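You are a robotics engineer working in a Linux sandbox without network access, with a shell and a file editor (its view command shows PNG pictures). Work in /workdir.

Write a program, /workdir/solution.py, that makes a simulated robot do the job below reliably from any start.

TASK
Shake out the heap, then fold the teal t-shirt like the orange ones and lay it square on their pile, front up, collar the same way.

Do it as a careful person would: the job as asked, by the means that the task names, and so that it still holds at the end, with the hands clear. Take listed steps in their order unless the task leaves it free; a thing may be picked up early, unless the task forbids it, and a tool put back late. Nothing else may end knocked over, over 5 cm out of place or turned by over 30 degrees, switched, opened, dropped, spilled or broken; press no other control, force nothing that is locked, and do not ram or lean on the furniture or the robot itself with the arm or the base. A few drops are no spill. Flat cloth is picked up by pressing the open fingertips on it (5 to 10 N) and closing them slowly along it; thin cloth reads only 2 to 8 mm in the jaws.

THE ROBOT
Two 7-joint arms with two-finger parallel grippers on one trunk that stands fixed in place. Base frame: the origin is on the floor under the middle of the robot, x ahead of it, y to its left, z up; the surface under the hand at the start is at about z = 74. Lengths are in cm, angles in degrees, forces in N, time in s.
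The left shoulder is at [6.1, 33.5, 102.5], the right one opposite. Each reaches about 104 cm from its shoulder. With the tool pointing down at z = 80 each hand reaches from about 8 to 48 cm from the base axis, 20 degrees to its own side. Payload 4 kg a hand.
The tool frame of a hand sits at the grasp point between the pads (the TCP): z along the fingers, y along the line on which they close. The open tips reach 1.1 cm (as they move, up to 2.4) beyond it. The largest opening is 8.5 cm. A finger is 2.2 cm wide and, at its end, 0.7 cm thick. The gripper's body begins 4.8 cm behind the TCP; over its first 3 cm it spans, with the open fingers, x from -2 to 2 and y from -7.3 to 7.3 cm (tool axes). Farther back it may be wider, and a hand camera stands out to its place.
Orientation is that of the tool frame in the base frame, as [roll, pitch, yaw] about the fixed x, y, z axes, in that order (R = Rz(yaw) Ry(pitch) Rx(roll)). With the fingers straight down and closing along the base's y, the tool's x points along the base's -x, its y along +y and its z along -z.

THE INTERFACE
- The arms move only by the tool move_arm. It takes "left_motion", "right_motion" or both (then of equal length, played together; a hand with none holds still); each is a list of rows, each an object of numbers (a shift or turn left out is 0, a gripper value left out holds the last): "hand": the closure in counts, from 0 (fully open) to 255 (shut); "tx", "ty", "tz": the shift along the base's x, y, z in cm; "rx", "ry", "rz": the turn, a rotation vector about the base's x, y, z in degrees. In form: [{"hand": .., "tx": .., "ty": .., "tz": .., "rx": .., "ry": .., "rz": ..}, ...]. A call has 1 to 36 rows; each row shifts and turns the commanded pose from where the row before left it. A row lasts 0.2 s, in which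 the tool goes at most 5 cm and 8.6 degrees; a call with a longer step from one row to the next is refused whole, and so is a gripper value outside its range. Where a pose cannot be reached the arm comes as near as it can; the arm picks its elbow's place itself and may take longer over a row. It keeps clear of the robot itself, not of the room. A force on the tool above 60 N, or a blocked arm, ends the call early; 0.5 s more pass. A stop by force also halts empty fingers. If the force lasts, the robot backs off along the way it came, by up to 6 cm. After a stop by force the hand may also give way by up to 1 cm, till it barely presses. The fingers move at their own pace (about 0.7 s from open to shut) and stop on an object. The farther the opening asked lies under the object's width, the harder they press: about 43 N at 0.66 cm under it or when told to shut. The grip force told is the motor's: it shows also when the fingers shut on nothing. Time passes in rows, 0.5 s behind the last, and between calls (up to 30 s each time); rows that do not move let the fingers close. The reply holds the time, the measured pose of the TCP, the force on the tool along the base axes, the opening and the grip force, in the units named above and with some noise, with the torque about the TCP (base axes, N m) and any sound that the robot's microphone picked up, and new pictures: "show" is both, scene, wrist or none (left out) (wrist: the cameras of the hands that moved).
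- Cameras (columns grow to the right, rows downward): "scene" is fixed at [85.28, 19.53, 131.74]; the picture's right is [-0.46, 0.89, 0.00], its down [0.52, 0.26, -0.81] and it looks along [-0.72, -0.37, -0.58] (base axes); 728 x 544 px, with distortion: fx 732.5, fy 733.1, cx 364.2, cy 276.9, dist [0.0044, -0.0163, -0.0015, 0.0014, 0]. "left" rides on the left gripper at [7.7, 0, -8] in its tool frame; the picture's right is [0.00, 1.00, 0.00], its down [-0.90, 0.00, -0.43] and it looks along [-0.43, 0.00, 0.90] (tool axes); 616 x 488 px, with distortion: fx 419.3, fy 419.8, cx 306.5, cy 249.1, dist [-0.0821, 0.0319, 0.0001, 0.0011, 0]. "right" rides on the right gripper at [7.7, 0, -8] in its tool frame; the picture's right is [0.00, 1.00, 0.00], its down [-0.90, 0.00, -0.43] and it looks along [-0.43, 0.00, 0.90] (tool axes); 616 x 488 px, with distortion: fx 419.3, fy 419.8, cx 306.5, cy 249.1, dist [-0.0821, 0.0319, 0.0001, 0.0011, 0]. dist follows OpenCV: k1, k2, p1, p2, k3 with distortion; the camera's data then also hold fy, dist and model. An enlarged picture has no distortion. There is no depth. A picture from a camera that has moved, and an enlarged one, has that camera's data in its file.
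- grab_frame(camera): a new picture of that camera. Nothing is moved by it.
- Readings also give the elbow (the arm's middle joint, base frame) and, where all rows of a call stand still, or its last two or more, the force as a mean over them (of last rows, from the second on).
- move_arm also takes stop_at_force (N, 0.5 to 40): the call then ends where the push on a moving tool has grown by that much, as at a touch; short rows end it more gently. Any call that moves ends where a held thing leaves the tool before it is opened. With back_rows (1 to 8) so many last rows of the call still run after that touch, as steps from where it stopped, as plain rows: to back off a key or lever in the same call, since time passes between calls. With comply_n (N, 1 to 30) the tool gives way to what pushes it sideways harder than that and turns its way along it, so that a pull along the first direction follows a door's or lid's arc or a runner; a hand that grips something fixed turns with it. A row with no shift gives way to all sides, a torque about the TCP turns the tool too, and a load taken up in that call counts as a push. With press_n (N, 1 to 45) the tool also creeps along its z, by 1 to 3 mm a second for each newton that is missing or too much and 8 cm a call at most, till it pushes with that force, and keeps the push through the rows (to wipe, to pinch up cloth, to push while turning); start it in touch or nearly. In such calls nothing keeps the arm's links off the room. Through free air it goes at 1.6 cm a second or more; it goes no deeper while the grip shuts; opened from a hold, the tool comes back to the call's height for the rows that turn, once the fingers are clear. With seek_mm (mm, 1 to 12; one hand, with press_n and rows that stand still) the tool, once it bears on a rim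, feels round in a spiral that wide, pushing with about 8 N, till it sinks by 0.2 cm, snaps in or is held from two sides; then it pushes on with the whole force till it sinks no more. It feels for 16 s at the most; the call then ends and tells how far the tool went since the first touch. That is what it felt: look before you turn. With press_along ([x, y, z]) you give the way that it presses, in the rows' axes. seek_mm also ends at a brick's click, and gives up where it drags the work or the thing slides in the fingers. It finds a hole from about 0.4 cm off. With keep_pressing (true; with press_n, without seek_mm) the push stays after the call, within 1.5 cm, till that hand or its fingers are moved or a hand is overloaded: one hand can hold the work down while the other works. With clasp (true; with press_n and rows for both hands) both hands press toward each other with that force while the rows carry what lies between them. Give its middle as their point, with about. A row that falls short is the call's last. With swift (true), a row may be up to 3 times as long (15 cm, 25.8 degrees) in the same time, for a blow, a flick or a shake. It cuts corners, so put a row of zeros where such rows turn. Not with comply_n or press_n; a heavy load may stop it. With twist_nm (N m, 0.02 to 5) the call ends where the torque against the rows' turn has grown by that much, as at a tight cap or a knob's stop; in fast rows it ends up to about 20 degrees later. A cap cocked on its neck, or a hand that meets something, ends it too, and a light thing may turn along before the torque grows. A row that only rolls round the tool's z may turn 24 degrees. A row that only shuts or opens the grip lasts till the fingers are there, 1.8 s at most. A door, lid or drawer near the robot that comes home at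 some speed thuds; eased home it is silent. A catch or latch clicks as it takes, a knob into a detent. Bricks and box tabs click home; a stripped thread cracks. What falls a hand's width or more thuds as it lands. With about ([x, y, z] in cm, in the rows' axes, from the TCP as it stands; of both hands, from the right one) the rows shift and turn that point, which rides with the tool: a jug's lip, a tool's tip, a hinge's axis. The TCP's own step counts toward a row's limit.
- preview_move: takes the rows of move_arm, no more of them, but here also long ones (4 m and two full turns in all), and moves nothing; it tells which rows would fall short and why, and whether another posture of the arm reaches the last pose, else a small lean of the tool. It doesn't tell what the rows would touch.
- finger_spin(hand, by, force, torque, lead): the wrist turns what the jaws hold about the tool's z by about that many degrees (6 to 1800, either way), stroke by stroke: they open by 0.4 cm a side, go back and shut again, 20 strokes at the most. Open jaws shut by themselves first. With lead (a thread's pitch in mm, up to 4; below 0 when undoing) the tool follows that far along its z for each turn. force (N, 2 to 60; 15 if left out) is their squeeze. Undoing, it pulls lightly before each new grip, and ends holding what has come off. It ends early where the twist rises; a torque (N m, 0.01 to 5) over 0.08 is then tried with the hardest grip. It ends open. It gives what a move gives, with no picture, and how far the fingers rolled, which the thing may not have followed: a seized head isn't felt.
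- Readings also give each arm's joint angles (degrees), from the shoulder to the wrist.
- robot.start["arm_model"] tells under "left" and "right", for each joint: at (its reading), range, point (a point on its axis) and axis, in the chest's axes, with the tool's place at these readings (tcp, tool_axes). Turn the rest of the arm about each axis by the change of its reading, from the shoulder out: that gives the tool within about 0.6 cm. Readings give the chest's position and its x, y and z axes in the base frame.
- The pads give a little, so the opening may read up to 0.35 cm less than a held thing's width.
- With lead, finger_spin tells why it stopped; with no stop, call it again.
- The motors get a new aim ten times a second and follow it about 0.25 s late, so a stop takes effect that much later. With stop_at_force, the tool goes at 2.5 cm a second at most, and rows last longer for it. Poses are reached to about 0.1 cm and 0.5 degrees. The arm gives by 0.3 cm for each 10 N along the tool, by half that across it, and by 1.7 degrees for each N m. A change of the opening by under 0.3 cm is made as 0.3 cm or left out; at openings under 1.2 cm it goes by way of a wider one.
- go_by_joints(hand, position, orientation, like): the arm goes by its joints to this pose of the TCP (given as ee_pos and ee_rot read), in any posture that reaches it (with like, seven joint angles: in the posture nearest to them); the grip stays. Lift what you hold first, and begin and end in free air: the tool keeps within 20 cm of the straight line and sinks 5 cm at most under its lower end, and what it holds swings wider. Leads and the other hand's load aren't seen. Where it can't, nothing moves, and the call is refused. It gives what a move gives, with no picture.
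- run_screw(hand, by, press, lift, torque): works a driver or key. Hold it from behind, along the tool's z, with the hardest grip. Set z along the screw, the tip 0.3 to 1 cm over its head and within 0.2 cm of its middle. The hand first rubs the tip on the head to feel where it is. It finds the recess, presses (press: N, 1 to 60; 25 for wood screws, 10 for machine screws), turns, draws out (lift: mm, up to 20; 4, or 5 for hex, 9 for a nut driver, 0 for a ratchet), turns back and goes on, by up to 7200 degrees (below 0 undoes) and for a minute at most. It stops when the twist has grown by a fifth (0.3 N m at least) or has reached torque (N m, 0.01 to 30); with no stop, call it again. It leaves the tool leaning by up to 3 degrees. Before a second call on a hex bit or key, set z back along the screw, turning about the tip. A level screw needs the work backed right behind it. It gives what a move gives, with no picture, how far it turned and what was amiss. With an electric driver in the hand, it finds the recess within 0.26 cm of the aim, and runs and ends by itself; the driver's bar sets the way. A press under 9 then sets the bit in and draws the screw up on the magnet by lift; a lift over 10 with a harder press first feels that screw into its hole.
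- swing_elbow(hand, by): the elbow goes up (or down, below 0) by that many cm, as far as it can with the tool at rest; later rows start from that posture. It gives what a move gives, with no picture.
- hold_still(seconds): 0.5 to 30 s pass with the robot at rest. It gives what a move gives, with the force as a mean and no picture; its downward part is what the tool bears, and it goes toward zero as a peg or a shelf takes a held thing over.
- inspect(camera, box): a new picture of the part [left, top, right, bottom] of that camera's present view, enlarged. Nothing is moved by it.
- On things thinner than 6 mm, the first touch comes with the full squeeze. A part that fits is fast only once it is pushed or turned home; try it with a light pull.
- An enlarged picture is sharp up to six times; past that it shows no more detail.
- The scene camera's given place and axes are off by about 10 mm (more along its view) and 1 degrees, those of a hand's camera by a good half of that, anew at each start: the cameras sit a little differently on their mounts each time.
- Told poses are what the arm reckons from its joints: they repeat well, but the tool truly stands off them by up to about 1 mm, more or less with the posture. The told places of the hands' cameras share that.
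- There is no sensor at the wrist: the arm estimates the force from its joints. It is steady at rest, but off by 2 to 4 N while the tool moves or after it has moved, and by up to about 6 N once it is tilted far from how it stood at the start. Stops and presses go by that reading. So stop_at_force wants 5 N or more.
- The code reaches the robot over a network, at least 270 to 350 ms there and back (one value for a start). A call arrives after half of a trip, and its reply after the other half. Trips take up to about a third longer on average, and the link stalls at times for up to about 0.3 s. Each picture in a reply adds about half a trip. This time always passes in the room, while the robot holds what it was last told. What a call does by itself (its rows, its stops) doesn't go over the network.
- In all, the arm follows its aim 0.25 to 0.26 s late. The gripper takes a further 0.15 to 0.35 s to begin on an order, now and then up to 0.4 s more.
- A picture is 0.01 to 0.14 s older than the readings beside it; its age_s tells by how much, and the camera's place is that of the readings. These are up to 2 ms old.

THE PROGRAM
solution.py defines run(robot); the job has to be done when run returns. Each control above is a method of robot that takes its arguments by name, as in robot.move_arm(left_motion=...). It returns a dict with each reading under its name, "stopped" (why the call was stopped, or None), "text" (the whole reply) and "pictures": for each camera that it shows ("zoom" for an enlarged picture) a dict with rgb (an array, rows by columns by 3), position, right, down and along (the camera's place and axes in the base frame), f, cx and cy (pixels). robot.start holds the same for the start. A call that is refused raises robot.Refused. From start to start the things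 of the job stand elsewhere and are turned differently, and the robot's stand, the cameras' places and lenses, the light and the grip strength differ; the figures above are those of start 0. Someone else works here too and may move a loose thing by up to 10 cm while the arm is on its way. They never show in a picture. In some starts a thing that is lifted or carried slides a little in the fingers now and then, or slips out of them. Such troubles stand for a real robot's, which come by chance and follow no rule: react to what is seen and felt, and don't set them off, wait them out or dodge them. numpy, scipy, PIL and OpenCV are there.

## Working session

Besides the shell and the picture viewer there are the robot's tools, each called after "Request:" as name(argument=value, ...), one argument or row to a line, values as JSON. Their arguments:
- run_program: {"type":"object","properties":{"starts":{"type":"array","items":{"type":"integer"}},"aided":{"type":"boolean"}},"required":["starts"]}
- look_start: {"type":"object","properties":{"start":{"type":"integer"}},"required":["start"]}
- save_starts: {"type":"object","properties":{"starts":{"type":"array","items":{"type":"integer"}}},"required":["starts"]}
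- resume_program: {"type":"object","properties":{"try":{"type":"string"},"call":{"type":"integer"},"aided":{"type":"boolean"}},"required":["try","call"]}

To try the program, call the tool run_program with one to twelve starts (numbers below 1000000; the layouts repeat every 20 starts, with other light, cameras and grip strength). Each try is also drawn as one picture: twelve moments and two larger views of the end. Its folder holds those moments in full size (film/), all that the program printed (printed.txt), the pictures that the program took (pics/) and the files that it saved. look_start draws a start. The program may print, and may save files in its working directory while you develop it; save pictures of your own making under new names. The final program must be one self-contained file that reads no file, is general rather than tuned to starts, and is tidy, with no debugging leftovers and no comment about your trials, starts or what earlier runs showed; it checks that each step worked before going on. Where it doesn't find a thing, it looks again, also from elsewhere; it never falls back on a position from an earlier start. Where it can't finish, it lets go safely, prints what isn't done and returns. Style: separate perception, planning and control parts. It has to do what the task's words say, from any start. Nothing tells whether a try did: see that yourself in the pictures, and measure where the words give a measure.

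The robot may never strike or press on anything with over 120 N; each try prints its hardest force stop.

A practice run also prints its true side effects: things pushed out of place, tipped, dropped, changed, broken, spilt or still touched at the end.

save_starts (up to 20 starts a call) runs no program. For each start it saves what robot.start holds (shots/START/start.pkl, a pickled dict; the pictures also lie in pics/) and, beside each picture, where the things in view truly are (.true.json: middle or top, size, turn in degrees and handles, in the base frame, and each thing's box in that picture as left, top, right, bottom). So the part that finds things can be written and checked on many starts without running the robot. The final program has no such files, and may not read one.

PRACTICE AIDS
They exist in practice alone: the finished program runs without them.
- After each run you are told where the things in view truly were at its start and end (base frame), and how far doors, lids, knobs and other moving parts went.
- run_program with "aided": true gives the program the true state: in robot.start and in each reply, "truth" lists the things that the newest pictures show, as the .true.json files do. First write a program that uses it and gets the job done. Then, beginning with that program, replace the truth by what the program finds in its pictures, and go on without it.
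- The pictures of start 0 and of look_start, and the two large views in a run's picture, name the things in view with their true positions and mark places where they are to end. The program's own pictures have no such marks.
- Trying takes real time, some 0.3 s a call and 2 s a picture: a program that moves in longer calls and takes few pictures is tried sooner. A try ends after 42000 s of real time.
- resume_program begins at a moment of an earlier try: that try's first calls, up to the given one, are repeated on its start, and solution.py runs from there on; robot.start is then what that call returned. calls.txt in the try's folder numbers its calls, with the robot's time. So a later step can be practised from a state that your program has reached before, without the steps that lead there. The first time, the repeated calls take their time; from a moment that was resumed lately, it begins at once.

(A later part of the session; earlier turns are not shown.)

```bash
cd /workdir && ls -la . src dev && wc -l src/* && cat src/a_head.py src/b_perception.py
```

```text
.:
total 100
drwxr-xr-x  9 agent agent  4096 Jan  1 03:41 .
drwxr-xr-x 22 root  root   4096 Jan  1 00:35 ..
drwxr-xr-x  2 agent agent  4096 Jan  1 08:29 __pycache__
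drwxr-xr-x  3 agent agent  4096 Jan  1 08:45 dev
drwxr-xr-x  2 agent agent  4096 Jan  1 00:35 pics
drwxr-xr-x 37 agent agent  4096 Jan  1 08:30 runs
drwxr-xr-x 22 agent agent  4096 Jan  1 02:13 shots
-rw-r--r--  1 agent agent 62230 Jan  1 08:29 solution.py
drwxr-xr-x  2 agent agent  4096 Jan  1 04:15 src
drwxr-xr-x  3 agent agent  4096 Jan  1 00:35 start0

dev:
total 95968
drwxr-xr-x 3 agent agent     4096 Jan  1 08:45 .
drwxr-xr-x 9 agent agent     4096 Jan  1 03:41 ..
-rw-r--r-- 1 agent agent     3098 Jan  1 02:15 base.py
-rwxr-xr-x 1 agent agent      229 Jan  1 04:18 build.sh
-rw-r--r-- 1 agent agent     2576 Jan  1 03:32 calib.py
-rw-r--r-- 1 agent agent     2159 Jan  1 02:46 common.py
-rw-r--r-- 1 agent agent      759 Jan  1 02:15 e1.py
-rw-r--r-- 1 agent agent     3177 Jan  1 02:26 e2.py
-rw-r--r-- 1 agent agent     4028 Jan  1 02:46 e3.py
-rw-r--r-- 1 agent agent     2125 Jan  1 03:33 fix004.pkl
-rw-r--r-- 1 agent agent     3286 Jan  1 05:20 flow.py
-rw-r--r-- 1 agent agent     4908 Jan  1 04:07 k1.py
-rw-r--r-- 1 agent agent     1894 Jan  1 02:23 kin.py
-rw-r--r-- 1 agent agent     1111 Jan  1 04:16 layouts.py
-rw-r--r-- 1 agent agent      549 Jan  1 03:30 lib.py
-rw-r--r-- 1 agent agent     1194 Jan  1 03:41 lib2.py
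-rw-r--r-- 1 agent agent     1211 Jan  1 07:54 looks.py
-rw-r--r-- 1 agent agent  3515569 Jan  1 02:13 m0.png
-rw-r--r-- 1 agent agent  3441157 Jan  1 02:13 m1.png
-rw-r--r-- 1 agent agent  3558700 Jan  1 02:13 m2.png
-rw-r--r-- 1 agent agent  3584777 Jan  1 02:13 m3.png
-rw-r--r-- 1 agent agent     3649 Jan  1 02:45 mock.py
-rw-r--r-- 1 agent agent      594 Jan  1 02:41 mont.py
-rw-r--r-- 1 agent agent     2125 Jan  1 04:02 mounts004.pkl
drwxr-xr-x 3 agent agent     4096 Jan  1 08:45 old
-rw-r--r-- 1 agent agent 83129454 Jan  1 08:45 samples.pkl
-rw-r--r-- 1 agent agent      958 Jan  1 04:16 t_fit.py
-rw-r--r-- 1 agent agent      433 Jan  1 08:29 t_flat.py
-rw-r--r-- 1 agent agent     1524 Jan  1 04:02 t_per.py
-rw-r--r-- 1 agent agent     1014 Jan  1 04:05 t_place.py
-rw-r--r-- 1 agent agent     2638 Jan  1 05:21 t_plan.py
-rw-r--r-- 1 agent agent     1029 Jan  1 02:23 t_reach.py
-rw-r--r-- 1 agent agent      921 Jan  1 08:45 t_top.py
-rw-r--r-- 1 agent agent      672 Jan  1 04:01 t_tub.py
-rw-r--r-- 1 agent agent     2665 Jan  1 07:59 tail.py
-rw-r--r-- 1 agent agent   870094 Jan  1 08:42 v.png
-rw-r--r-- 1 agent agent      695 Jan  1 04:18 variant.py
-rw-r--r-- 1 agent agent     1538 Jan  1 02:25 vis.py
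-rw-r--r-- 1 agent agent     1382 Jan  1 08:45 why.py
-rw-r--r-- 1 agent agent      510 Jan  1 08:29 x1.py
-rwxr-xr-x 1 agent agent      218 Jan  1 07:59 xb.sh
-rw-r--r-- 1 agent agent     3733 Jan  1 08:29 xbase.py
-rw-r--r-- 1 agent agent      548 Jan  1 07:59 xtest.py

src:
total 76
drwxr-xr-x 2 agent agent  4096 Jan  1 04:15 .
drwxr-xr-x 9 agent agent  4096 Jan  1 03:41 ..
-rw-r--r-- 1 agent agent  2631 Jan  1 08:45 a_head.py
-rw-r--r-- 1 agent agent 21746 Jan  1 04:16 b_perception.py
-rw-r--r-- 1 agent agent  9365 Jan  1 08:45 c_arms.py
-rw-r--r-- 1 agent agent  9881 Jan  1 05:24 d_handlings.py
-rw-r--r-- 1 agent agent  7214 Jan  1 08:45 e_control.py
-rw-r--r-- 1 agent agent  6847 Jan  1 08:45 f_task.py
   87 src/a_head.py
  472 src/b_perception.py
  192 src/c_arms.py
  178 src/d_handlings.py
  155 src/e_control.py
  164 src/f_task.py
 1248 total
"""Shake out a heaped t-shirt, fold it like the ones on the pile and lay it on them.

The shirt is hung up and shaken, spread face down, folded at both sides and then
in half, and carried to the pile. Each step is chosen from fresh pictures of the
two hand cameras, so a step that went wrong is seen and done again.
Lengths are in cm and angles in degrees, in the robot's base frame.
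"""
from dataclasses import dataclass
from itertools import islice, permutations, product

import cv2
import numpy as np
from scipy.optimize import least_squares
from scipy.spatial import cKDTree
from scipy.spatial.transform import Rotation

SIDES = ("left", "right")
OUTWARD = {"left": 1.0, "right": -1.0}
TABLE_Z = 74.0


# ----------------------------------------------------------------------------
# Plane geometry
# ----------------------------------------------------------------------------

def unit(v):
    v = np.asarray(v, float)
    return v / (np.linalg.norm(v, axis=-1, keepdims=True) + 1e-9)


def heading(v):
    return float(np.degrees(np.arctan2(v[1], v[0])))


def direction(angle):
    return np.array([np.cos(np.radians(angle)), np.sin(np.radians(angle))])


def leftward(v):
    """The vector(s) turned a quarter turn counter-clockwise."""
    v = np.asarray(v, float)
    return np.stack([-v[..., 1], v[..., 0]], axis=-1)


def wrap(angle, half=180.0):
    return (angle + half) % (2 * half) - half


def distance(a, b):
    return np.linalg.norm(np.asarray(a, float) - b, axis=-1)


@dataclass
class Frame:
    """A place and a heading on the table."""
    origin: np.ndarray
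    angle: float

    @property
    def axes(self):
        ahead = direction(self.angle)
        return np.array([ahead, leftward(ahead)])

    def to_world(self, points):
        return self.origin + np.asarray(points, float) @ self.axes

    def to_local(self, points):
        return (np.asarray(points, float) - self.origin) @ self.axes.T


def resample(polygon, step):
    """Evenly spaced points round a closed polygon, with their outward normals."""
    ring = np.vstack([polygon, polygon[:1]]).astype(float)
    if cv2.contourArea(ring.astype(np.float32), oriented=True) < 0:
        ring = ring[::-1]
    along = np.r_[0, np.cumsum(distance(ring[1:], ring[:-1]))]

    def at(s):
        return np.column_stack([np.interp(s % along[-1], along, ring[:, k]) for k in (0, 1)])

    s = np.linspace(0, along[-1], max(8, round(along[-1] / step)), endpoint=False)
    return at(s), -leftward(unit(at(s + 0.6) - at(s - 0.6)))


def rectangle(length, width):
    return np.array([[1, 1], [-1, 1], [-1, -1], [1, -1]]) * [length / 2, width / 2]


# ----------------------------------------------------------------------------
# Perception: cameras
# ----------------------------------------------------------------------------

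CELL = 0.2
MAP_ORIGIN = np.array([10.0, -70.0])
MAP_SHAPE = (500, 750)
MAP_POINTS = MAP_ORIGIN + CELL * np.indices(MAP_SHAPE, np.float32).transpose(1, 2, 0)


def camera_axes(picture):
    return np.column_stack([picture["right"], picture["down"], picture["along"]])


def project(picture, points):
    """Pixel column and row of points in a picture; far off it for points out of view."""
    local = (points - picture["position"]).astype(np.float32) @ camera_axes(picture).astype(np.float32)
    depth = np.maximum(local[..., 2], 0.01)
    x, y = local[..., 0] / depth, local[..., 1] / depth
    r2 = np.minimum(x * x + y * y, 2.0)
    k1, k2, p1, p2, k3 = (float(k) for k in picture["dist"])
    gain = 1 + r2 * (k1 + r2 * (k2 + r2 * k3))
    column = picture["f"] * (x * gain + 2 * p1 * x * y + p2 * (r2 + 2 * x * x)) + picture["cx"]
    row = picture["fy"] * (y * gain + p1 * (r2 + 2 * y * y) + 2 * p2 * x * y) + picture["cy"]
    return np.where(r2 < 2.0, column, -99).astype(np.float32), row.astype(np.float32)


def pixel_rays(picture, pixels):
    """Unit rays through pixels, in the camera's own axes."""
    lens = np.array([[picture["f"], 0, picture["cx"]], [0, picture["fy"], picture["cy"]], [0, 0, 1]])
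    flat = cv2.undistortPoints(np.array(pixels, float).reshape(-1, 1, 2), lens, np.array(picture["dist"], float))
    return unit(np.column_stack([flat.reshape(-1, 2), np.ones(len(flat))]))


def remounted(picture, mount):
    """The picture with its camera shifted and turned by a mount correction."""
    axes = camera_axes(picture)
    turned = axes @ Rotation.from_rotvec(mount[3:], degrees=True).as_matrix()
    return dict(picture, position=picture["position"] + axes @ mount[:3],
                right=turned[:, 0], down=turned[:, 1], along=turned[:, 2])


def finger_zone(picture):
    """The two lower corners of a hand camera's picture, where the open fingers show."""
    height, width = picture["rgb"].shape[:2]
    zone = np.zeros((height, width), np.uint8)
    corner = np.array([[0, 0.70], [0.12, 0.58], [0.33, 0.58], [0.34, 0.80], [0.27, 1], [0, 1]])
    for outline in (corner, [1, 0] + corner * [-1, 1]):
        cv2.fillPoly(zone, [np.round(outline * [width, height]).astype(np.int32)], 1)
    return zone > 0


def match_features(pictures):
    """Pairs of rays to the same spot: both pictures' indices and both rays."""
    sift = cv2.SIFT_create(900, contrastThreshold=0.008)
    found = []
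    for index, picture in enumerate(pictures):
        grey = cv2.GaussianBlur(cv2.cvtColor(picture["rgb"], cv2.COLOR_RGB2GRAY), (0, 0), 0.7)
        spots, looks = sift.detectAndCompute(grey, np.uint8(~finger_zone(picture)))
        if len(spots) > 10:
            found.append((index, pixel_rays(picture, [spot.pt for spot in spots]), looks))
    pairs = []
    for n, (i, rays_i, looks_i) in enumerate(found):
        for j, rays_j, looks_j in found[:n]:
            for best, second in cv2.BFMatcher().knnMatch(looks_i, looks_j, k=2):
                if best.distance < 0.75 * second.distance:
                    pairs.append((i, j, rays_i[best.queryIdx], rays_j[best.trainIdx]))
    return [np.array(column) for column in zip(*pairs)]


def calibrate_mounts(shots):
    """Mount corrections of both hand cameras that make rays to the same spots meet.

    Returns None if the (side, picture) shots don't agree on enough spots.
    """
    matches = match_features([picture for _, picture in shots])
    if not matches:
        return None
    i, j, rays_i, rays_j = matches

    def misses(x):
        mounts = dict(zip(SIDES, x.reshape(2, 6)))
        pictures = [remounted(picture, mounts[side]) for side, picture in shots]
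        places = np.array([picture["position"] for picture in pictures])
        axes = np.array([camera_axes(picture) for picture in pictures])
        a, b = np.einsum("nij,nj->ni", axes[i], rays_i), np.einsum("nij,nj->ni", axes[j], rays_j)
        base, normal = places[j] - places[i], np.cross(a, b)
        spread = np.linalg.norm(normal, axis=1) + 1e-9
        reach = np.sum(np.cross(base, b) * normal, axis=1) / spread ** 2
        pixels = 300 * np.sum(base * normal, axis=1) / spread / (np.abs(reach) + 1)
        height = places[i, 2] + reach * a[:, 2] - TABLE_Z
        return pixels, (spread > 0.12) & (height > -6) & (height < 16)

    x = np.zeros(12)
    for gate in (25.0, 4.0, 1.5):
        pixels, usable = misses(x)
        keep = usable & (np.abs(pixels) < gate)
        x = least_squares(lambda v: np.r_[misses(v)[0][keep], v / 1.2], x, loss="soft_l1", f_scale=gate / 4).x
    if keep.sum() < 100 or np.abs(x).max() > 3:
        return None
    return dict(zip(SIDES, x.reshape(2, 6)))


# ----------------------------------------------------------------------------
# Perception: the table seen from above
# ----------------------------------------------------------------------------

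def balanced_colours(rgb):
    """Red, green and blue planes with the colour cast of the grey table taken out."""
    image = cv2.GaussianBlur(rgb, (0, 0), 0.8).astype(np.float32) + 4
    sample = image[::4, ::4].reshape(-1, 3)
    grey = sample[(sample.max(1) < 1.4 * sample.min(1)) & (sample[:, 1] > 70) & (sample.max(1) < 250)]
    if len(grey) > 200:
        cast = np.median(grey, axis=0)
        image *= cast.mean() / cast
    return image.transpose(2, 0, 1)


class Overhead:
    """Hand camera pictures of one moment, projected onto level planes."""

    def __init__(self, pictures):
        self.pictures = list(pictures)
        self.layers = [self._classify(picture) for picture in self.pictures]
        self._maps = {}

    @staticmethod
    def _classify(picture):
        r, g, b = balanced_colours(picture["rgb"])
        layers = {
            "teal": (g > 1.3 * r) & (b < 1.22 * g) & (b > 0.72 * g) & (g > 22),
            "yellow": (g > 0.78 * r) & (g > 1.75 * b) & (r > 0.85 * g) & (g > 80),
            "orange": (r > 1.42 * g) & (r > 2.0 * b) & (r > 45),
            "warm": (r > 1.12 * g) & (r > 1.5 * b) & (r > 60),
        }
        layers["seen"] = ~finger_zone(picture) | layers["teal"] | layers["yellow"] | layers["warm"]
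        layers = {name: layer.astype(np.float32) for name, layer in layers.items()}
        layers["shade"] = np.log(r + g + b)
        return layers

    def planes(self, name, height):
        """One layer of every picture, as it falls on the plane so high above the table."""
        if height not in self._maps:
            points = np.dstack([MAP_POINTS, np.full(MAP_SHAPE, TABLE_Z + height, np.float32)])
            self._maps[height] = [project(picture, points) for picture in self.pictures]
        return np.array([cv2.remap(layers[name], *pixels, cv2.INTER_LINEAR)
                         for layers, pixels in zip(self.layers, self._maps[height])])

    def seen(self, height):
        return self.planes("seen", height) > 0.99

    def mask(self, names, height):
        """Where every camera that sees the spot finds one of these colours."""
        seen = self.seen(height)
        found = sum(self.planes(name, height) for name in names) > 0.5
        return (found | ~seen).all(axis=0) & found.any(axis=0)

    def ridges(self, height):
        """How much brighter than their surroundings thin lines on a plane are."""
        seen = np.array([cv2.erode(np.uint8(plane), np.ones((9, 9), np.uint8)) for plane in self.seen(height)])
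        disc = cv2.getStructuringElement(cv2.MORPH_ELLIPSE, (11, 11))
        lines = [cv2.morphologyEx(cv2.GaussianBlur(shade, (0, 0), 1.0), cv2.MORPH_TOPHAT, disc)
                 for shade in self.planes("shade", height)]
        return (lines * seen).max(axis=0)


def cells(points):
    index = np.round((np.asarray(points) - MAP_ORIGIN) / CELL).astype(int)
    return np.clip(index[..., 0], 0, MAP_SHAPE[0] - 1), np.clip(index[..., 1], 0, MAP_SHAPE[1] - 1)


def painted(*polygons):
    mask = np.zeros(MAP_SHAPE, np.uint8)
    for polygon in polygons:
        corners = np.round(8 * (polygon - MAP_ORIGIN)[:, ::-1] / CELL).astype(np.int32)
        cv2.fillPoly(mask, [corners], 1, shift=3)
    return mask > 0


@dataclass
class Patch:
    """The largest connected piece of a mask, with its holes filled."""
    mask: np.ndarray
    outline: np.ndarray
    normals: np.ndarray

    @classmethod
    def largest(cls, mask, least_area):
        mask = cv2.morphologyEx(np.uint8(mask), cv2.MORPH_CLOSE, np.ones((3, 3), np.uint8))
        mask = cv2.morphologyEx(mask, cv2.MORPH_OPEN, np.ones((3, 3), np.uint8))
        contours, _ = cv2.findContours(mask, cv2.RETR_EXTERNAL, cv2.CHAIN_APPROX_NONE)
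        contour = max(contours, key=cv2.contourArea, default=None)
        if contour is None or cv2.contourArea(contour) * CELL ** 2 < least_area:
            return None
        polygon = MAP_ORIGIN + CELL * contour[:, 0, ::-1]
        return cls(painted(polygon), *resample(polygon, 0.4))

    @property
    def area(self):
        return self.mask.sum() * CELL ** 2

    @property
    def points(self):
        return MAP_POINTS[self.mask].astype(float)

    @property
    def centre(self):
        return self.points.mean(axis=0)


def find_cloth(view, height=0.4):
    """The teal shirt; its yellow print counts as part of it."""
    teal = view.mask(["teal"], height)
    near = cv2.dilate(np.uint8(teal), np.ones((15, 15), np.uint8)) > 0
    return Patch.largest(teal | (view.mask(["teal", "yellow"], height) & near), 60)


def find_print(view, patch, height):
    """The middle of the yellow print on a patch, or None if little of it shows."""
    yellow = Patch.largest(view.mask(["yellow"], height) & patch.mask, 4)
    return None if yellow is None else yellow.centre


def find_table_edge(view):
    """x of the table's near edge: the farthest line across with the robot's dark foot before it."""
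    shade, seen = view.planes("shade", 0.0), view.seen(0.0)
    rise = np.where(seen[:, 4:] & seen[:, :-4], shade[:, 4:] - shade[:, :-4], 0).max(axis=0)
    across = np.abs(MAP_POINTS[0, :, 1]) < 14
    x = MAP_POINTS[2:-2, 0, 0]
    found = x[((rise[:, across] > 0.25).mean(axis=1) > 0.75) & (x < 38)]
    return float(found[-1]) - 0.3 if len(found) else None


@dataclass
class Box:
    """A rectangle on the table, and how high the thing on it is."""
    frame: Frame
    size: np.ndarray
    height: float = 0.0

    @classmethod
    def around(cls, points, height=0.0):
        """The smallest box round points, headed along its length."""
        centre, size, angle = cv2.minAreaRect(np.float32(points))
        return cls(Frame(np.array(centre), angle + 90 * (size[1] > size[0])), np.array(sorted(size)[::-1]), height)

    @property
    def corners(self):
        return self.frame.to_world(rectangle(*self.size))

    def gap(self, xy, height=0.0):
        """Distance of points from the box; below zero inside it."""
        level = np.abs(self.frame.to_local(xy)) - self.size / 2
        beyond = np.dstack(np.broadcast_arrays(level[..., 0], level[..., 1], height - self.height))
        gaps = np.linalg.norm(np.maximum(beyond, 0), axis=-1) + np.minimum(beyond.max(axis=-1), 0)
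        return gaps.reshape(level.shape[:-1])


TUB_SIZE, TUB_HEIGHT = np.array([32.0, 20.0]), 8.5


def find_tub(view):
    """The tub, from the straight parts of its bright rim; None if no rim is found."""
    ridges = np.clip(view.ridges(TUB_HEIGHT) / 0.05 - 0.3, 0, 1)
    ridges = cv2.GaussianBlur(ridges, (0, 0), 1.5)
    rim = resample(rectangle(*(TUB_SIZE - 0.8)), 1.2)[0]
    rim = rim[distance(np.abs(rim), np.abs(rim).max(axis=0)) > 3]
    centres = np.stack(np.meshgrid(np.arange(40, 86, 0.6), np.arange(-58, -14, 0.6)), axis=-1).reshape(-1, 2)
    best, place = 0.0, None
    for angle in np.arange(-60, 61, 2.0):
        score = ridges[cells(centres[:, None] + Frame(np.zeros(2), angle).to_world(rim))].mean(axis=1)
        if score.max() > best:
            best, place = score.max(), Frame(centres[score.argmax()], angle)
    return Box(place, TUB_SIZE, TUB_HEIGHT) if best > 0.3 else None


PILE_HEIGHT, BOARD_HEIGHT = 4.8, 0.9
FOLDED_SIZE = np.array([22.9, 18.9])


def find_coloured(view, colour, height):
    """What shows of the board ("warm") or the pile ("orange") on the plane of its top."""
    return Patch.largest(view.mask([colour, "yellow"], height) & (MAP_POINTS[..., 0] > 15), 80)


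def folded_shirt(view, patch, height):
    """Box of a folded shirt, headed from its print to its collar; None if no print shows."""
    box, sun = Box.around(patch.outline, height), find_print(view, patch, height)
    if sun is None:
        return None
    toward = heading(box.frame.origin - sun)
    quarters = round(wrap(toward - box.frame.angle) / 90)
    return Box(Frame(box.frame.origin, wrap(box.frame.angle + 90 * quarters)), np.roll(box.size, quarters), height)


def find_pile(view):
    """The top shirt of the orange pile; None if not all of it shows."""
    top = find_coloured(view, "orange", PILE_HEIGHT - 0.8)
    pile = top and folded_shirt(view, top, PILE_HEIGHT)
    return pile if pile and np.abs(pile.size - FOLDED_SIZE).max() < 2.5 else None


class Room:
    """What stands round the work place, as last seen."""

    def __init__(self, table_edge):
        self.table_edge = table_edge
        self.things = {}

    def update(self, view):
        tub = find_tub(view)
        if tub:
            self.things["tub"] = tub
        for colour, height in (("warm", BOARD_HEIGHT), ("orange", PILE_HEIGHT)):
            patch, known = find_coloured(view, colour, height), self.things.get(colour)
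            if patch and (known is None or np.mean(known.gap(patch.outline) > 1.2) > 0.1):
                self.things[colour] = Box.around(patch.outline, height)

    @property
    def wall(self):
        """The y that the table surely reaches to on the right."""
        return min(-43.0, self.things["tub"].corners[:, 1].min()) if "tub" in self.things else -43.0

    def clearance(self, balls, without=()):
        """Free room round each ball (x, y, height above the table, radius)."""
        gaps = [box.gap(balls[..., :2], balls[..., 2]) for name, box in self.things.items() if name not in without]
        return np.min([*gaps, balls[..., 1] - self.wall], axis=0) - balls[..., 3]


# ----------------------------------------------------------------------------
# Perception: the shirt's shape
# ----------------------------------------------------------------------------

# The flat shirt in its own frame: from the collar's tips down to the hem, and sideways.
SHIRT_LENGTH, HALF_WIDTH = 44.0, 16.0
HALF_OUTLINE = np.array([[1.7, 0], [1.3, 3.2], [0, 5.4], [1.2, 6.6], [4.6, 13.1], [10.5, 24.7],
                         [19.6, 20.4], [18.6, HALF_WIDTH], [SHIRT_LENGTH, HALF_WIDTH]])
SHIRT_OUTLINE = np.vstack([HALF_OUTLINE, HALF_OUTLINE[:0:-1] * [1, -1]])
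SHIRT_POINTS, SHIRT_NORMALS = resample(SHIRT_OUTLINE, 0.8)
TELLING = np.where(SHIRT_POINTS[:, 0] < 4.6, 1.6, 1.0)
CUFF = np.array([14.6, 22.75])
HEM_CORNER = HALF_OUTLINE[-1]


def mirrored(point, flank):
    """A point of the shirt on its flank +1 or -1."""
    return np.asarray(point, float) * [1, flank]


def edge_point(cloth, near, outward, span):
    """Where the line through a point leaves the cloth, if within span of that point."""
    line = near + np.arange(span, -span, -0.1)[:, None] * direction(outward)
    inside = cloth.mask[cells(line)]
    return None if inside[0] or not inside.any() else line[inside.argmax()]


def find_tips(cloth):
    """Points that stick out of the cloth, with the heading in which they do; farthest out first."""
    reach = distance(cloth.outline, cloth.centre)
    tips = []
    for index in np.argsort(-reach):
        tip = cloth.outline[index]
        if all(distance(tip, other) > 6 for other, _ in tips):
            tips.append(tip_at(cloth, tip))
    return tips


def tip_at(cloth, point):
    """The nearest point of the cloth's outline and the heading in which it sticks out."""
    tip, points = cloth.outline[distance(cloth.outline, point).argmin()], cloth.points
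    return tip, heading(tip - points[distance(points, tip) < 4].mean(axis=0))


def find_hem_corners(cloth):
    """Square corners between two long straight edges, as tips; the cleanest first."""
    ring = cloth.outline
    legs = [np.stack([np.roll(ring, way * steps, axis=0) - ring for steps in range(4, 37, 4)]) for way in (1, -1)]
    ways = [unit(leg[-1]) for leg in legs]
    crooked = np.max([np.abs(np.sum(leg * leftward(way), axis=-1)).max(axis=0) for leg, way in zip(legs, ways)], axis=0)
    skew = np.abs(np.sum(ways[0] * ways[1], axis=1))
    convex = np.sum((ways[0] + ways[1]) * cloth.normals, axis=1) < 0
    corners = []
    for index in np.argsort(crooked + skew):
        if convex[index] and crooked[index] < 0.8 and skew[index] < 0.25:
            if all(distance(ring[index], other) > 6 for other, _ in corners):
                corners.append(tip_at(cloth, ring[index]))
    return corners


def find_ends(cloth):
    """The two tips of the cloth that lie farthest apart."""
    apart = distance(cloth.outline[:, None], cloth.outline)
    return [tip_at(cloth, cloth.outline[index]) for index in np.unravel_index(apart.argmax(), apart.shape)]


class ShirtFit:
    """The flat shirt's outline laid over the part of the cloth's outline that it matches."""

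    def __init__(self, cloth, frame):
        self.cloth, self.frame = cloth, frame
        self.tree = cKDTree(np.hstack([cloth.outline, 1.5 * cloth.normals]))
        for reach in (2.0, 1.4, 1.0, 0.8, 0.8):
            self.frame = self._aligned(self.frame, TELLING, reach)
        self.gaps = self._nearest(self.frame)[0]
        self.covered = (painted(self.frame.to_world(SHIRT_OUTLINE)) & cloth.mask).sum() * CELL ** 2
        self.score = 0.8 * np.exp(-(self.gaps / 1.1) ** 2) @ TELLING + 0.04 * self.covered

    def _nearest(self, frame):
        return self.tree.query(np.hstack([frame.to_world(SHIRT_POINTS), 1.5 * SHIRT_NORMALS @ frame.axes]))

    def _aligned(self, frame, weights, reach):
        gaps, index = self._nearest(frame)
        points, normals = frame.to_world(SHIRT_POINTS), self.cloth.normals[index]
        weights = weights * np.exp(-(gaps / reach) ** 2) + 1e-9
        pivot = np.average(points, axis=0, weights=weights)
        rows = np.column_stack([normals, np.sum(leftward(points - pivot) * normals, axis=1)])
        errors = np.sum((self.cloth.outline[index] - points) * normals, axis=1)
        step = np.linalg.solve((rows.T * weights) @ rows + np.diag([0.3, 0.3, 30]), (rows.T * weights) @ errors)
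        turn = Frame(pivot + step[:2], np.degrees(step[2]))
        return Frame(turn.to_world(frame.origin - pivot), wrap(frame.angle + turn.angle))

    def near(self, spot, radius):
        """The frame that fits best round one spot of the shirt, and the share that matches there."""
        nearness = distance(SHIRT_POINTS, spot) / radius
        frame = self.frame
        for reach in (2.0, 1.2, 0.8):
            frame = self._aligned(frame, np.exp(-(nearness / 1.6) ** 2), reach)
        return frame, float(np.mean(self._nearest(frame)[0][nearness < 1] < 0.9))

    @property
    def flat(self):
        """Whether the whole outline is that of the shirt lying open."""
        return np.mean(self.gaps < 1.6) > 0.93 and self.cloth.area - self.covered < 60

    def flank(self, flank):
        """Edge points at the cuff and by the hem of one flank and how well it shows, or None."""
        outward = self.frame.angle + 90 * flank
        frame, cuff_share = self.near(mirrored(CUFF, flank), 9)
        cuff = edge_point(self.cloth, frame.to_world(mirrored(CUFF, flank)), outward, 2.5)
        frame, hem_share = self.near(mirrored(HEM_CORNER - [6, 0], flank), 12)
        seam = [edge_point(self.cloth, frame.to_world([down, flank * HALF_WIDTH]), outward, 2.5)
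                for down in np.arange(SHIRT_LENGTH - 0.5, 33, -0.5)]
        hems = [upper for lower, upper in zip(seam, seam[3:]) if lower is not None and upper is not None]
        if cuff is None or not hems or cuff_share < 0.55 or self.score < 88:
            return None
        return np.array([cuff, hems[0]]), cuff_share + hem_share

    @classmethod
    def best(cls, cloth):
        """Try the outline at all places along the cloth's own, and keep the best."""
        tree = cKDTree(np.hstack([cloth.outline, 2.5 * cloth.normals]))
        points, normals = SHIRT_POINTS[::4], SHIRT_NORMALS[::4]
        frames = []
        for i, j in product(range(0, len(cloth.outline), 5), range(0, len(points), 2)):
            frame = Frame(np.zeros(2), heading(cloth.normals[i]) - heading(normals[j]))
            frames.append(Frame(cloth.outline[i] - frame.to_world(points[j]), frame.angle))
        laid = np.array([np.hstack([f.to_world(points), 2.5 * normals @ f.axes]) for f in frames])
        gaps = tree.query(laid, distance_upper_bound=4.0)[0]
        starts = []
        for index in np.argsort(-np.exp(-(gaps / 2.0) ** 2) @ TELLING[::4])[:200]:
            frame = frames[index]
            if all(distance(frame.origin, f.origin) > 3 or abs(wrap(frame.angle - f.angle)) > 12 for f in starts):
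                starts.append(frame)
        return max((cls(cloth, frame) for frame in starts[:20]), key=lambda fit: fit.score)


def fold_edge(fit, flank):
    """How far out a folded flank's edge lies, from the shoulder down to the hem."""
    points = fit.frame.to_local(fit.cloth.outline)
    bands = [points[np.abs(points[:, 0] - down) < 2, 1] * flank for down in np.arange(7, SHIRT_LENGTH - 1, 3.5)]
    return np.array([band.max(initial=0) for band in bands])
```

```bash
cd /workdir && cat src/c_arms.py src/d_handlings.py
```

```text
# ----------------------------------------------------------------------------
# Planning: from fingertip tracks to poses of the hands
# ----------------------------------------------------------------------------
# A waypoint is (x, y, fingertip height, heading of the closing line, wished lean x and y).
# A pose is (x, y, z of the TCP, yaw of the hand's camera, lean x and y); the lean is
# the angle by which the fingers point along x and y instead of straight down.

SHOULDERS = {side: np.array([6.0, 33.5 * OUTWARD[side], 102.5]) for side in SIDES}
UPPER_ARM, FOREARM, HAND, FINGERTIP = 42.1, 31.4, 31.0, 2.3
FULLY_OPEN, RELEASE_OPENING = 8.5, 3.0
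WRIST_ROLL = (-160.0, 153.0)
LEAN_CHANGES = np.array(list(product(np.arange(-70, 71, 2.0), repeat=2)))

LOOK_POSES = {side: np.array([47, 15 * OUTWARD[side], 126, 0, 25, 0.0]) for side in SIDES}
REST_POSES = {side: np.array([44, 31 * OUTWARD[side], 124, 0, 20, 0.0]) for side in SIDES}


def waypoint(xy, height, across, lean=(0, 0)):
    return np.array([*xy, height, across, *lean], float)


def tilting(lean):
    lean = np.asarray(lean)
    return Rotation.from_rotvec(np.stack([lean[..., 1], -lean[..., 0], 0 * lean[..., 0]], axis=-1), degrees=True)


def rotation_of(pose):
    return tilting(pose[4:]) * Rotation.from_euler("xz", [180, pose[3]], degrees=True)


def pose_of(position, angles, yaw_near):
    """The pose for a TCP reading, with its yaw taken nearest to yaw_near."""
    rotation = Rotation.from_euler("xyz", angles, degrees=True)
    fingers = rotation.apply([0, 0, 1])
    lean = np.degrees(np.arccos(np.clip(-fingers[2], -1, 1))) * unit(fingers[:2])
    yaw = heading((tilting(lean).inv() * rotation).apply([1, 0, 0]))
    return np.array([*position, yaw_near + wrap(yaw - yaw_near), *lean])


def arm_shape(side, tcp, fingers):
    """Wrist and raised elbow, both from the shoulder, for a TCP and the way its fingers point."""
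    wrist = tcp - HAND * fingers - SHOULDERS[side]
    span, toward = np.linalg.norm(wrist, axis=-1, keepdims=True), unit(wrist)
    along = (span ** 2 + UPPER_ARM ** 2 - FOREARM ** 2) / (2 * span)
    raised = unit([0, 0, 1] - toward * toward[..., 2:])
    return wrist, along * toward + np.sqrt(np.maximum(UPPER_ARM ** 2 - along ** 2, 0)) * raised


def reaching(side, point, pinching):
    """The pose for a waypoint that leans as little more than wished as the arm needs, or None.

    A pinch leans about its closing line if it can, so that both fingertips touch.
    """
    leans = point[4:] + LEAN_CHANGES
    fingers = tilting(leans).apply([0, 0, -1])
    tcp = np.array([*point[:2], TABLE_Z + point[2]]) - FINGERTIP * fingers
    wrist, elbow = arm_shape(side, tcp, fingers)
    span = np.linalg.norm(wrist, axis=1)
    bend = np.degrees(np.arccos(np.clip(np.sum(unit(wrist - elbow) * fingers, axis=1), -1, 1)))
    cost = np.sum(LEAN_CHANGES ** 2, axis=1) + 8 * pinching * (LEAN_CHANGES @ direction(point[3])) ** 2
    cost[(span > 71) | (span < 27) | (bend > 104) | (np.linalg.norm(leans, axis=1) > 70)] = np.inf
    best = cost.argmin()
    return np.array([*tcp[best], point[3], *leans[best]]) if np.isfinite(cost[best]) else None


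def outer_elbow(side, poses, wrist_roll):
    """The y that an elbow may swing out to; it swings as the camera is rolled inward."""
    wrist, elbow = arm_shape(side, poses[:, :3], tilting(poses[:, 4:]).apply([0, 0, -1]))
    swing = 5 + 12 * np.clip(-wrist_roll / 110, 0, 1)
    return SHOULDERS[side][1] + elbow[:, 1] + OUTWARD[side] * swing * unit(wrist[:, :2])[:, 0]


def gripper_balls(pose, opening):
    """Balls (x, y, height above the table, radius) that cover a gripper and its camera."""
    finger = [[0, opening / 2 + 0.1, 1.4, 0.9], [0, opening / 2 + 1.0, -1.8, 1.3],
              [0, 3.9 + 0.2 * opening, -6.0, 1.7], [7.7, 3.3, -8.5, 2.2]]
    balls = np.array([*finger, *(np.array(finger) * [1, -1, 1, 1]), [7.7, 0, -8.5, 2.2], [0, 0, -11, 4.2]])
    return np.column_stack([pose[:3] + rotation_of(pose).apply(balls[:, :3]) - [0, 0, TABLE_Z], balls[:, 3]])


def passage(start, end):
    """Steps from one pair of poses to another, on which the hands go round each other."""
    end = {**start, **end}
    middle = {side: (start[side] + end[side]) / 2 for side in SIDES}
    apart = (middle["left"] - middle["right"])[:2]
    spacing = max(distance(poses["left"][:2], poses["right"][:2]) for poses in (start, end))
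    widening = max(0.0, spacing + 4 - np.linalg.norm(apart)) / 2 if spacing < 45 else 0.0
    for side in SIDES:
        middle[side][:2] += OUTWARD[side] * widening * unit(apart)
    return [middle, end]


@dataclass
class Handling:
    """One piece of work on the cloth: a track of waypoints for each hand that takes part.

    A track begins where the hand pinches. The hand opens before the last two waypoints.
    """
    name: str
    tracks: np.ndarray
    opening: float
    thickness: float = 0.4      # of the cloth at the pinch, at most
    twist: float = 10.0         # by which a hand may turn less than its track
    shake_at: int = None
    onto: tuple = ()            # things that the cloth is to be laid on


@dataclass
class Plan:
    """A handling with a hand and its poses chosen for each track."""
    handling: Handling
    poses: dict

    def steps(self, start, stop=None):
        return [{side: poses[index] for side, poses in self.poses.items()}
                for index in range(self.handling.tracks.shape[1])[start:stop]]

    def above(self, height):
        """The poses so high over the pinch."""
        return {side: poses[0] + [0, 0, height, 0, 0, 0] for side, poses in self.poses.items()}

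    @property
    def approach(self):
        return passage(LOOK_POSES, {**REST_POSES, **self.above(13)})

    @property
    def route(self):
        """Both hands' poses from the looking poses through the work and back."""
        work = [{**REST_POSES, **step} for step in self.steps(0)]
        return [LOOK_POSES, *self.approach, *work, *passage(work[-1], LOOK_POSES)]


def keeps_clear(poses, handling, room):
    """Whether a gripper keeps off the things on the table, and pinches over the table."""
    openings = [0.5] * (len(poses) - 4) + [RELEASE_OPENING] * 3
    way = [(poses[0] + [0, 0, height, 0, 0, 0], handling.opening) for height in (0, 3, 6)]
    for start, end, opening in zip(poses, poses[1:], openings):
        way += [(pose, opening) for pose in np.linspace(start, end, 4)[1:] if pose[2] < TABLE_Z + 16]
    balls = np.array([gripper_balls(pose, opening) for pose, opening in way])
    return room.clearance(balls, handling.onto).min() > 0.3 and balls[0, [0, 4], 0].min() > room.table_edge + 0.4


def keeps_apart(plan):
    """Whether the grippers and their cameras keep off each other all the way."""
    route = plan.route
    for start, end in zip(route, route[1:]):
        for share in np.arange(1, 6) / 5:
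            left, right = (gripper_balls(start[side] + share * (end[side] - start[side]), plan.handling.opening)
                           for side in SIDES)
            if (distance(left[:, None, :3], right[:, :3]) - left[:, None, 3] - right[:, 3]).min() < 1.5:
                return False
    return True


def track_poses(side, track, handling, room):
    """Cost and poses of each way round in which a hand can follow a track freely.

    A hand whose camera is in the way may tip that camera up.
    """
    for camera, tipping in product((-90, 90), (0, 20)):
        tipped = track + [[0, 0, 0, 0, *(tipping * direction(across + camera))] for across in track[:, 3]]
        poses = [reaching(side, point, index == 0) for index, point in enumerate(tipped)]
        if any(pose is None for pose in poses) or abs(poses[0][4:] @ direction(track[0, 3])) > 12:
            continue
        poses = np.array(poses)
        bearings = np.array([heading(pose[:3] - SHOULDERS[side]) for pose in poses])
        wished_roll = OUTWARD[side] * (track[:, 3] + camera - bearings)
        wished_roll -= 360 * round((wished_roll.min() + wished_roll.max()) / 720)
        wrist_roll = np.clip(wished_roll, *WRIST_ROLL)
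        poses[:, 3] = bearings + OUTWARD[side] * wrist_roll
        twist, elbow_room = np.abs(wished_roll - wrist_roll).max(), outer_elbow(side, poses, wrist_roll).min() - room.wall
        if twist <= handling.twist and elbow_room > 6 and keeps_clear(poses, handling, room):
            leaning = np.abs(poses[:, 4:] - track[:, 4:]).max(axis=0).sum()
            crossing = max(0.0, -(OUTWARD[side] * poses[:, 1]).min())
            yield np.abs(wrist_roll).max() / 10 + twist + leaning + crossing + 3 * max(0.0, 10 - elbow_room), poses


def plans_for(handling, room):
    """The ways in which the hands can do a handling without meeting anything, easiest first."""
    found = []
    for sides in permutations(SIDES, len(handling.tracks)):
        if len(sides) == 2:
            apart = unit((handling.tracks[0] - handling.tracks[1])[:, :2]) * OUTWARD[sides[0]]
            if apart[:, 1].min() < -0.45:
                continue
        choices = [list(track_poses(side, track, handling, room)) for side, track in zip(sides, handling.tracks)]
        for choice in product(*choices):
            costs, poses = zip(*choice)
            found.append((sum(costs), Plan(handling, dict(zip(sides, poses)))))
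    return filter(keeps_apart, (plan for _, plan in sorted(found, key=lambda item: item[0])))


# ----------------------------------------------------------------------------
# Planning: what the fingertips do with the cloth
# ----------------------------------------------------------------------------

OPENING = 4.2           # of the jaws as they come down astride an edge
OUTSIDE = 0.8           # from that edge to the outer finger
TIP_OPENING = 3.4       # the same for a tip, where less cloth is to be caught
SWEEP = 1.5             # the opening hand goes on by this much, so that the edge falls flat
FOLD_LEAN = 35.0
FOLD_LOOP = 0.5         # a fold's outer edge lies this far inside its mirror line
HANG_HEIGHT = 60.0
FOLDED_HEIGHT = 2.0


def pinch_at(edge, outward, opening=OPENING, lean=(0, 0)):
    """The waypoint at which open jaws stand astride an edge."""
    return waypoint(edge - (opening / 2 - OUTSIDE) * direction(outward), 0, outward, lean)


def letting_go(point, way, sweep):
    """The waypoints on which an opened hand leaves the cloth that it laid along way."""
    return [point + [*(sweep * way), 0.2, 0, 0, 0], point + [*(sweep * way), 12, 0, 0, 0]]


def footprint(outline, pinches):
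    """Balls that cover a cloth's outline and the grippers at its (edge, outward) pinches."""
    balls = [[*point, 1.6, 0.0] for point in resample(outline, 2.5)[0]]
    for edge, outward in pinches:
        xy = pinch_at(np.array(edge), outward)[:2]
        balls += list(gripper_balls(np.array([*xy, TABLE_Z + FINGERTIP, outward + 90, 0, 0]), OPENING)[[0, 1, 2, 4, 5, 6]])
    return np.array(balls)


def roomiest(room, balls, angles):
    """The frame near the robot in which a footprint keeps clearest of everything."""
    places = np.array(list(product(np.arange(0, 13.0), np.arange(-36, 12.0))))
    best, place = -np.inf, None
    for angle in angles:
        turned = Frame(np.zeros(2), angle).to_world(balls[:, :2])
        origins = places + [room.table_edge + 3.5 - turned[:, 0].min(), 0]
        laid = np.dstack([origins[:, None] + turned, np.broadcast_to(balls[:, 2:], (len(origins), len(balls), 2))])
        crowding = np.log(np.exp(-room.clearance(laid) / 1.5).sum(axis=1) + 0.1)
        score = -1.5 * crowding - 0.25 * places[:, 0]
        if score.max() > best:
            best, place = score.max(), Frame(origins[score.argmax()], angle)
    return place


def draping(depth, level=0.0):
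    """Distance still to go and height, as cloth that hangs so deep is laid down on a level."""
    return [(depth + 3, depth + 9 + level), (depth + 1, depth + level), (depth - 8, depth - 5 + level),
            (8, 12 + level), (2, 3.5 + level), (0, 1.0 + level)]


def lay_tracks(pinches, centre, turn, way, profile, slack=0.0):
    """Tracks that lift two pinched points, turn them together and lay the cloth along way."""
    pinches = np.array(pinches)
    start = pinches[:, :2].mean(axis=0)
    spread = pinches[:, :2] - start
    spread -= slack / 2 * unit(spread)
    hanging, top = centre - profile[0][0] * way, profile[0][1]
    course = [(start + share * (hanging - start), share * turn, height)
              for share, height in ((0, pinches[0, 2] + 7), (0.3, 0.6 * top), (0.65, 0.9 * top))]
    course += [(centre - ahead * way, turn, height) for ahead, height in profile]
    return [[pinch] + [waypoint(Frame(place, angle).to_world(offset), height, pinch[3] + angle)
                       for place, angle, height in course] for pinch, offset in zip(pinches, spread)]


def turns_to(angle):
    """Both ways of turning by an angle, the shorter first."""
    return [wrap(angle), wrap(angle) - 360 * np.sign(wrap(angle))]


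def hang_and_trail(room, tips, thickness):
    """Hang the cloth from a tip, shake it and trail it on the table, so that its lowest tip lies free."""
    length = 52.0
    trail = np.array([[0, 1], [25, 8], [length + 3, 5], [length + 3, -5], [25, -8], [0, -1]])
    place = roomiest(room, footprint(trail, [((0, 0), 180), ((length, 0), 0)]), (30, 40, 50))
    way = -direction(place.angle)
    for tip, outward in tips:
        pinch = pinch_at(tip, outward)
        across = outward + wrap(heading(way) - outward, 90)
        track = [pinch, pinch + [0, 0, 14, 0, 0, 0], waypoint(place.origin - 38 * way, HANG_HEIGHT, across)]
        track += [waypoint(place.origin - ahead * way, height, across)
                  for ahead, height in ((length + 3, length - 4), (9, 14), (2, 2.0))]
        yield Handling("shake out", np.array([track + letting_go(track[-1], way, SWEEP)]),
                       thickness=thickness, twist=40.0, shake_at=2)


def stretch_and_lay(room, ends):
    """Lift two far ends, shake the cloth between them and lay it toward the robot."""
    half, depth = distance(ends[0][0], ends[1][0]) / 2, 29.0
    shape = np.array([[0, half], [16, half - 3], [depth, 10], [depth, -10], [16, 3 - half], [0, -half]])
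    later = [(mirrored(spot, flank), outward * flank) for spot, outward in (((0, half), 90), ((26, 16), 65)) for flank in (1, -1)]
    place = roomiest(room, footprint(shape, later), (-20, -10, 0, 10, 20))
    pinches = [pinch_at(tip, outward, TIP_OPENING) for tip, outward in ends]
    turn = wrap(place.angle + 90 - heading(pinches[0] - pinches[1]), 90)
    way = -direction(place.angle)
    profile = [(depth + 3, depth + 18)] + draping(depth)[1:]
    tracks = lay_tracks(pinches, place.origin, turn, way, profile, slack=TIP_OPENING)
    tracks = [track + letting_go(track[-1], direction(track[-1][3]), SWEEP) for track in tracks]
    yield Handling("stretch", np.array(tracks), TIP_OPENING, thickness=1.0, twist=40.0, shake_at=4)


def shirt_place(room):
    """Where the open shirt is to lie, collar toward the robot, with room to fold it."""
    pinches = [(mirrored(spot, flank), 90 * flank) for spot in (CUFF, HEM_CORNER - [2, 0]) for flank in (1, -1)]
    return roomiest(room, footprint(SHIRT_OUTLINE, pinches), np.arange(-12, 21, 4.0))


def lay_by_flank(room, edges, flank, flip):
    """Lift the shirt by the cuff and the hem of one flank and lay it open, flipped or not."""
    place, target = shirt_place(room), -flank if flip else flank
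    along = heading(edges[1] - edges[0])
    pinches = [pinch_at(edge, along + 90 * flank) for edge in edges]
    cuff, hem = place.to_world([mirrored(CUFF, target), mirrored(HEM_CORNER - [2, 0], target)])
    way = target * leftward(unit(hem - cuff))
    centre = cuff + unit(hem - cuff) * distance(*edges) / 2 - (OPENING - OUTSIDE) * way
    for turn in turns_to(heading(hem - cuff) - along):
        tracks = lay_tracks(pinches, centre, turn, way, draping(44.0))
        tracks = [track + letting_go(track[-1], way, SWEEP) for track in tracks]
        yield Handling("lay open", np.array(tracks), thickness=0.7, twist=30.0)


def fold_track(edge, outward, crease, pull, opening, level, lean, sweep):
    """Pinch an edge, pull the cloth out by pull and turn the edge over a crease so far inside it."""
    pinch, out = pinch_at(edge, outward, opening), direction(outward)
    radius = crease - (opening - OUTSIDE)
    middle = pinch[:2] + (pull - radius) * out
    track = [pinch, waypoint(middle + radius * out, 0.8, outward)]
    for angle in (45, 90, 135, 180):
        along, up = direction(angle)
        height = max(0.7 * radius, level + 0.8) * up if angle < 100 else level + max(0.7 * radius - level, 0.8) * up
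        track.append(waypoint(middle + radius * along * out, height, outward, lean * min(angle / 135, 1) * out))
    return track + letting_go(track[-1], -out, sweep)


def fold_flank(frame, edges, flank, half_width, pull):
    """Turn one flank, sleeve and all, over onto the shirt's back."""
    creases = flank * frame.to_local(edges)[:, 1] - half_width - FOLD_LOOP
    tracks = [fold_track(edge, frame.angle + 90 * flank, crease, pull, OPENING, 1.9, FOLD_LEAN, 3.5)
              for edge, crease in zip(edges, creases)]
    return Handling("fold a flank", np.array(tracks))


def fold_in_half(fit):
    """Turn the shoulders over onto the hem."""
    middle = (fold_edge(fit, 1).mean() - fold_edge(fit, -1).mean()) / 2
    hem = edge_point(fit.cloth, fit.frame.to_world([SHIRT_LENGTH, middle]), fit.frame.angle, 4)
    for half_spacing in (7.2, 7.8):
        edges = [edge_point(fit.cloth, fit.frame.to_world([2, middle + flank * half_spacing]), fit.frame.angle + 180, 4)
                 for flank in (1, -1)]
        if hem is None or any(edge is None for edge in edges):
            return
        creases = fit.frame.to_local(hem)[0] / 2 - fit.frame.to_local(edges)[:, 0]
        tracks = [fold_track(edge, fit.frame.angle + 180, crease, 0, 5.2, 2.2, 0, 4.5) for edge, crease in zip(edges, creases)]
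        yield Handling("fold in half", np.array(tracks), 5.2, thickness=1.0)


def carry_to_pile(cloth, packet, pile):
    """Lift the folded shirt by its fold and drape it on the pile, collar end first."""
    opening, outward, way = 5.2, packet.frame.angle + 180, -direction(pile.frame.angle)
    bite = opening - OUTSIDE
    for half_spacing in (6.8, 7.6):
        edges = [edge_point(cloth, packet.frame.to_world([-packet.size[0] / 2, flank * half_spacing]), outward, 4)
                 for flank in (1, -1)]
        if any(edge is None for edge in edges):
            return
        pinches = [pinch_at(edge, outward, opening) + [0, 0, packet.height - FOLDED_HEIGHT, 0, 0, 0] for edge in edges]
        centre = pile.frame.origin + (packet.size[0] / 2 - bite) * way
        depth, level = packet.size[0] - bite, pile.height + 0.8
        profile = [(depth + 4, depth + level + 6), (depth + 2, depth + level), (depth - 5, depth + level - 4),
                   (2, level + 3.5), (0, level + 1.0)]
        tracks = lay_tracks(pinches, centre, wrap(pile.frame.angle - packet.frame.angle), way, profile)
        tracks = [track + letting_go(track[-1], way, 3.5) for track in tracks]
        yield Handling("carry to the pile", np.array(tracks), opening, thickness=2.2, onto=("orange",))
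```

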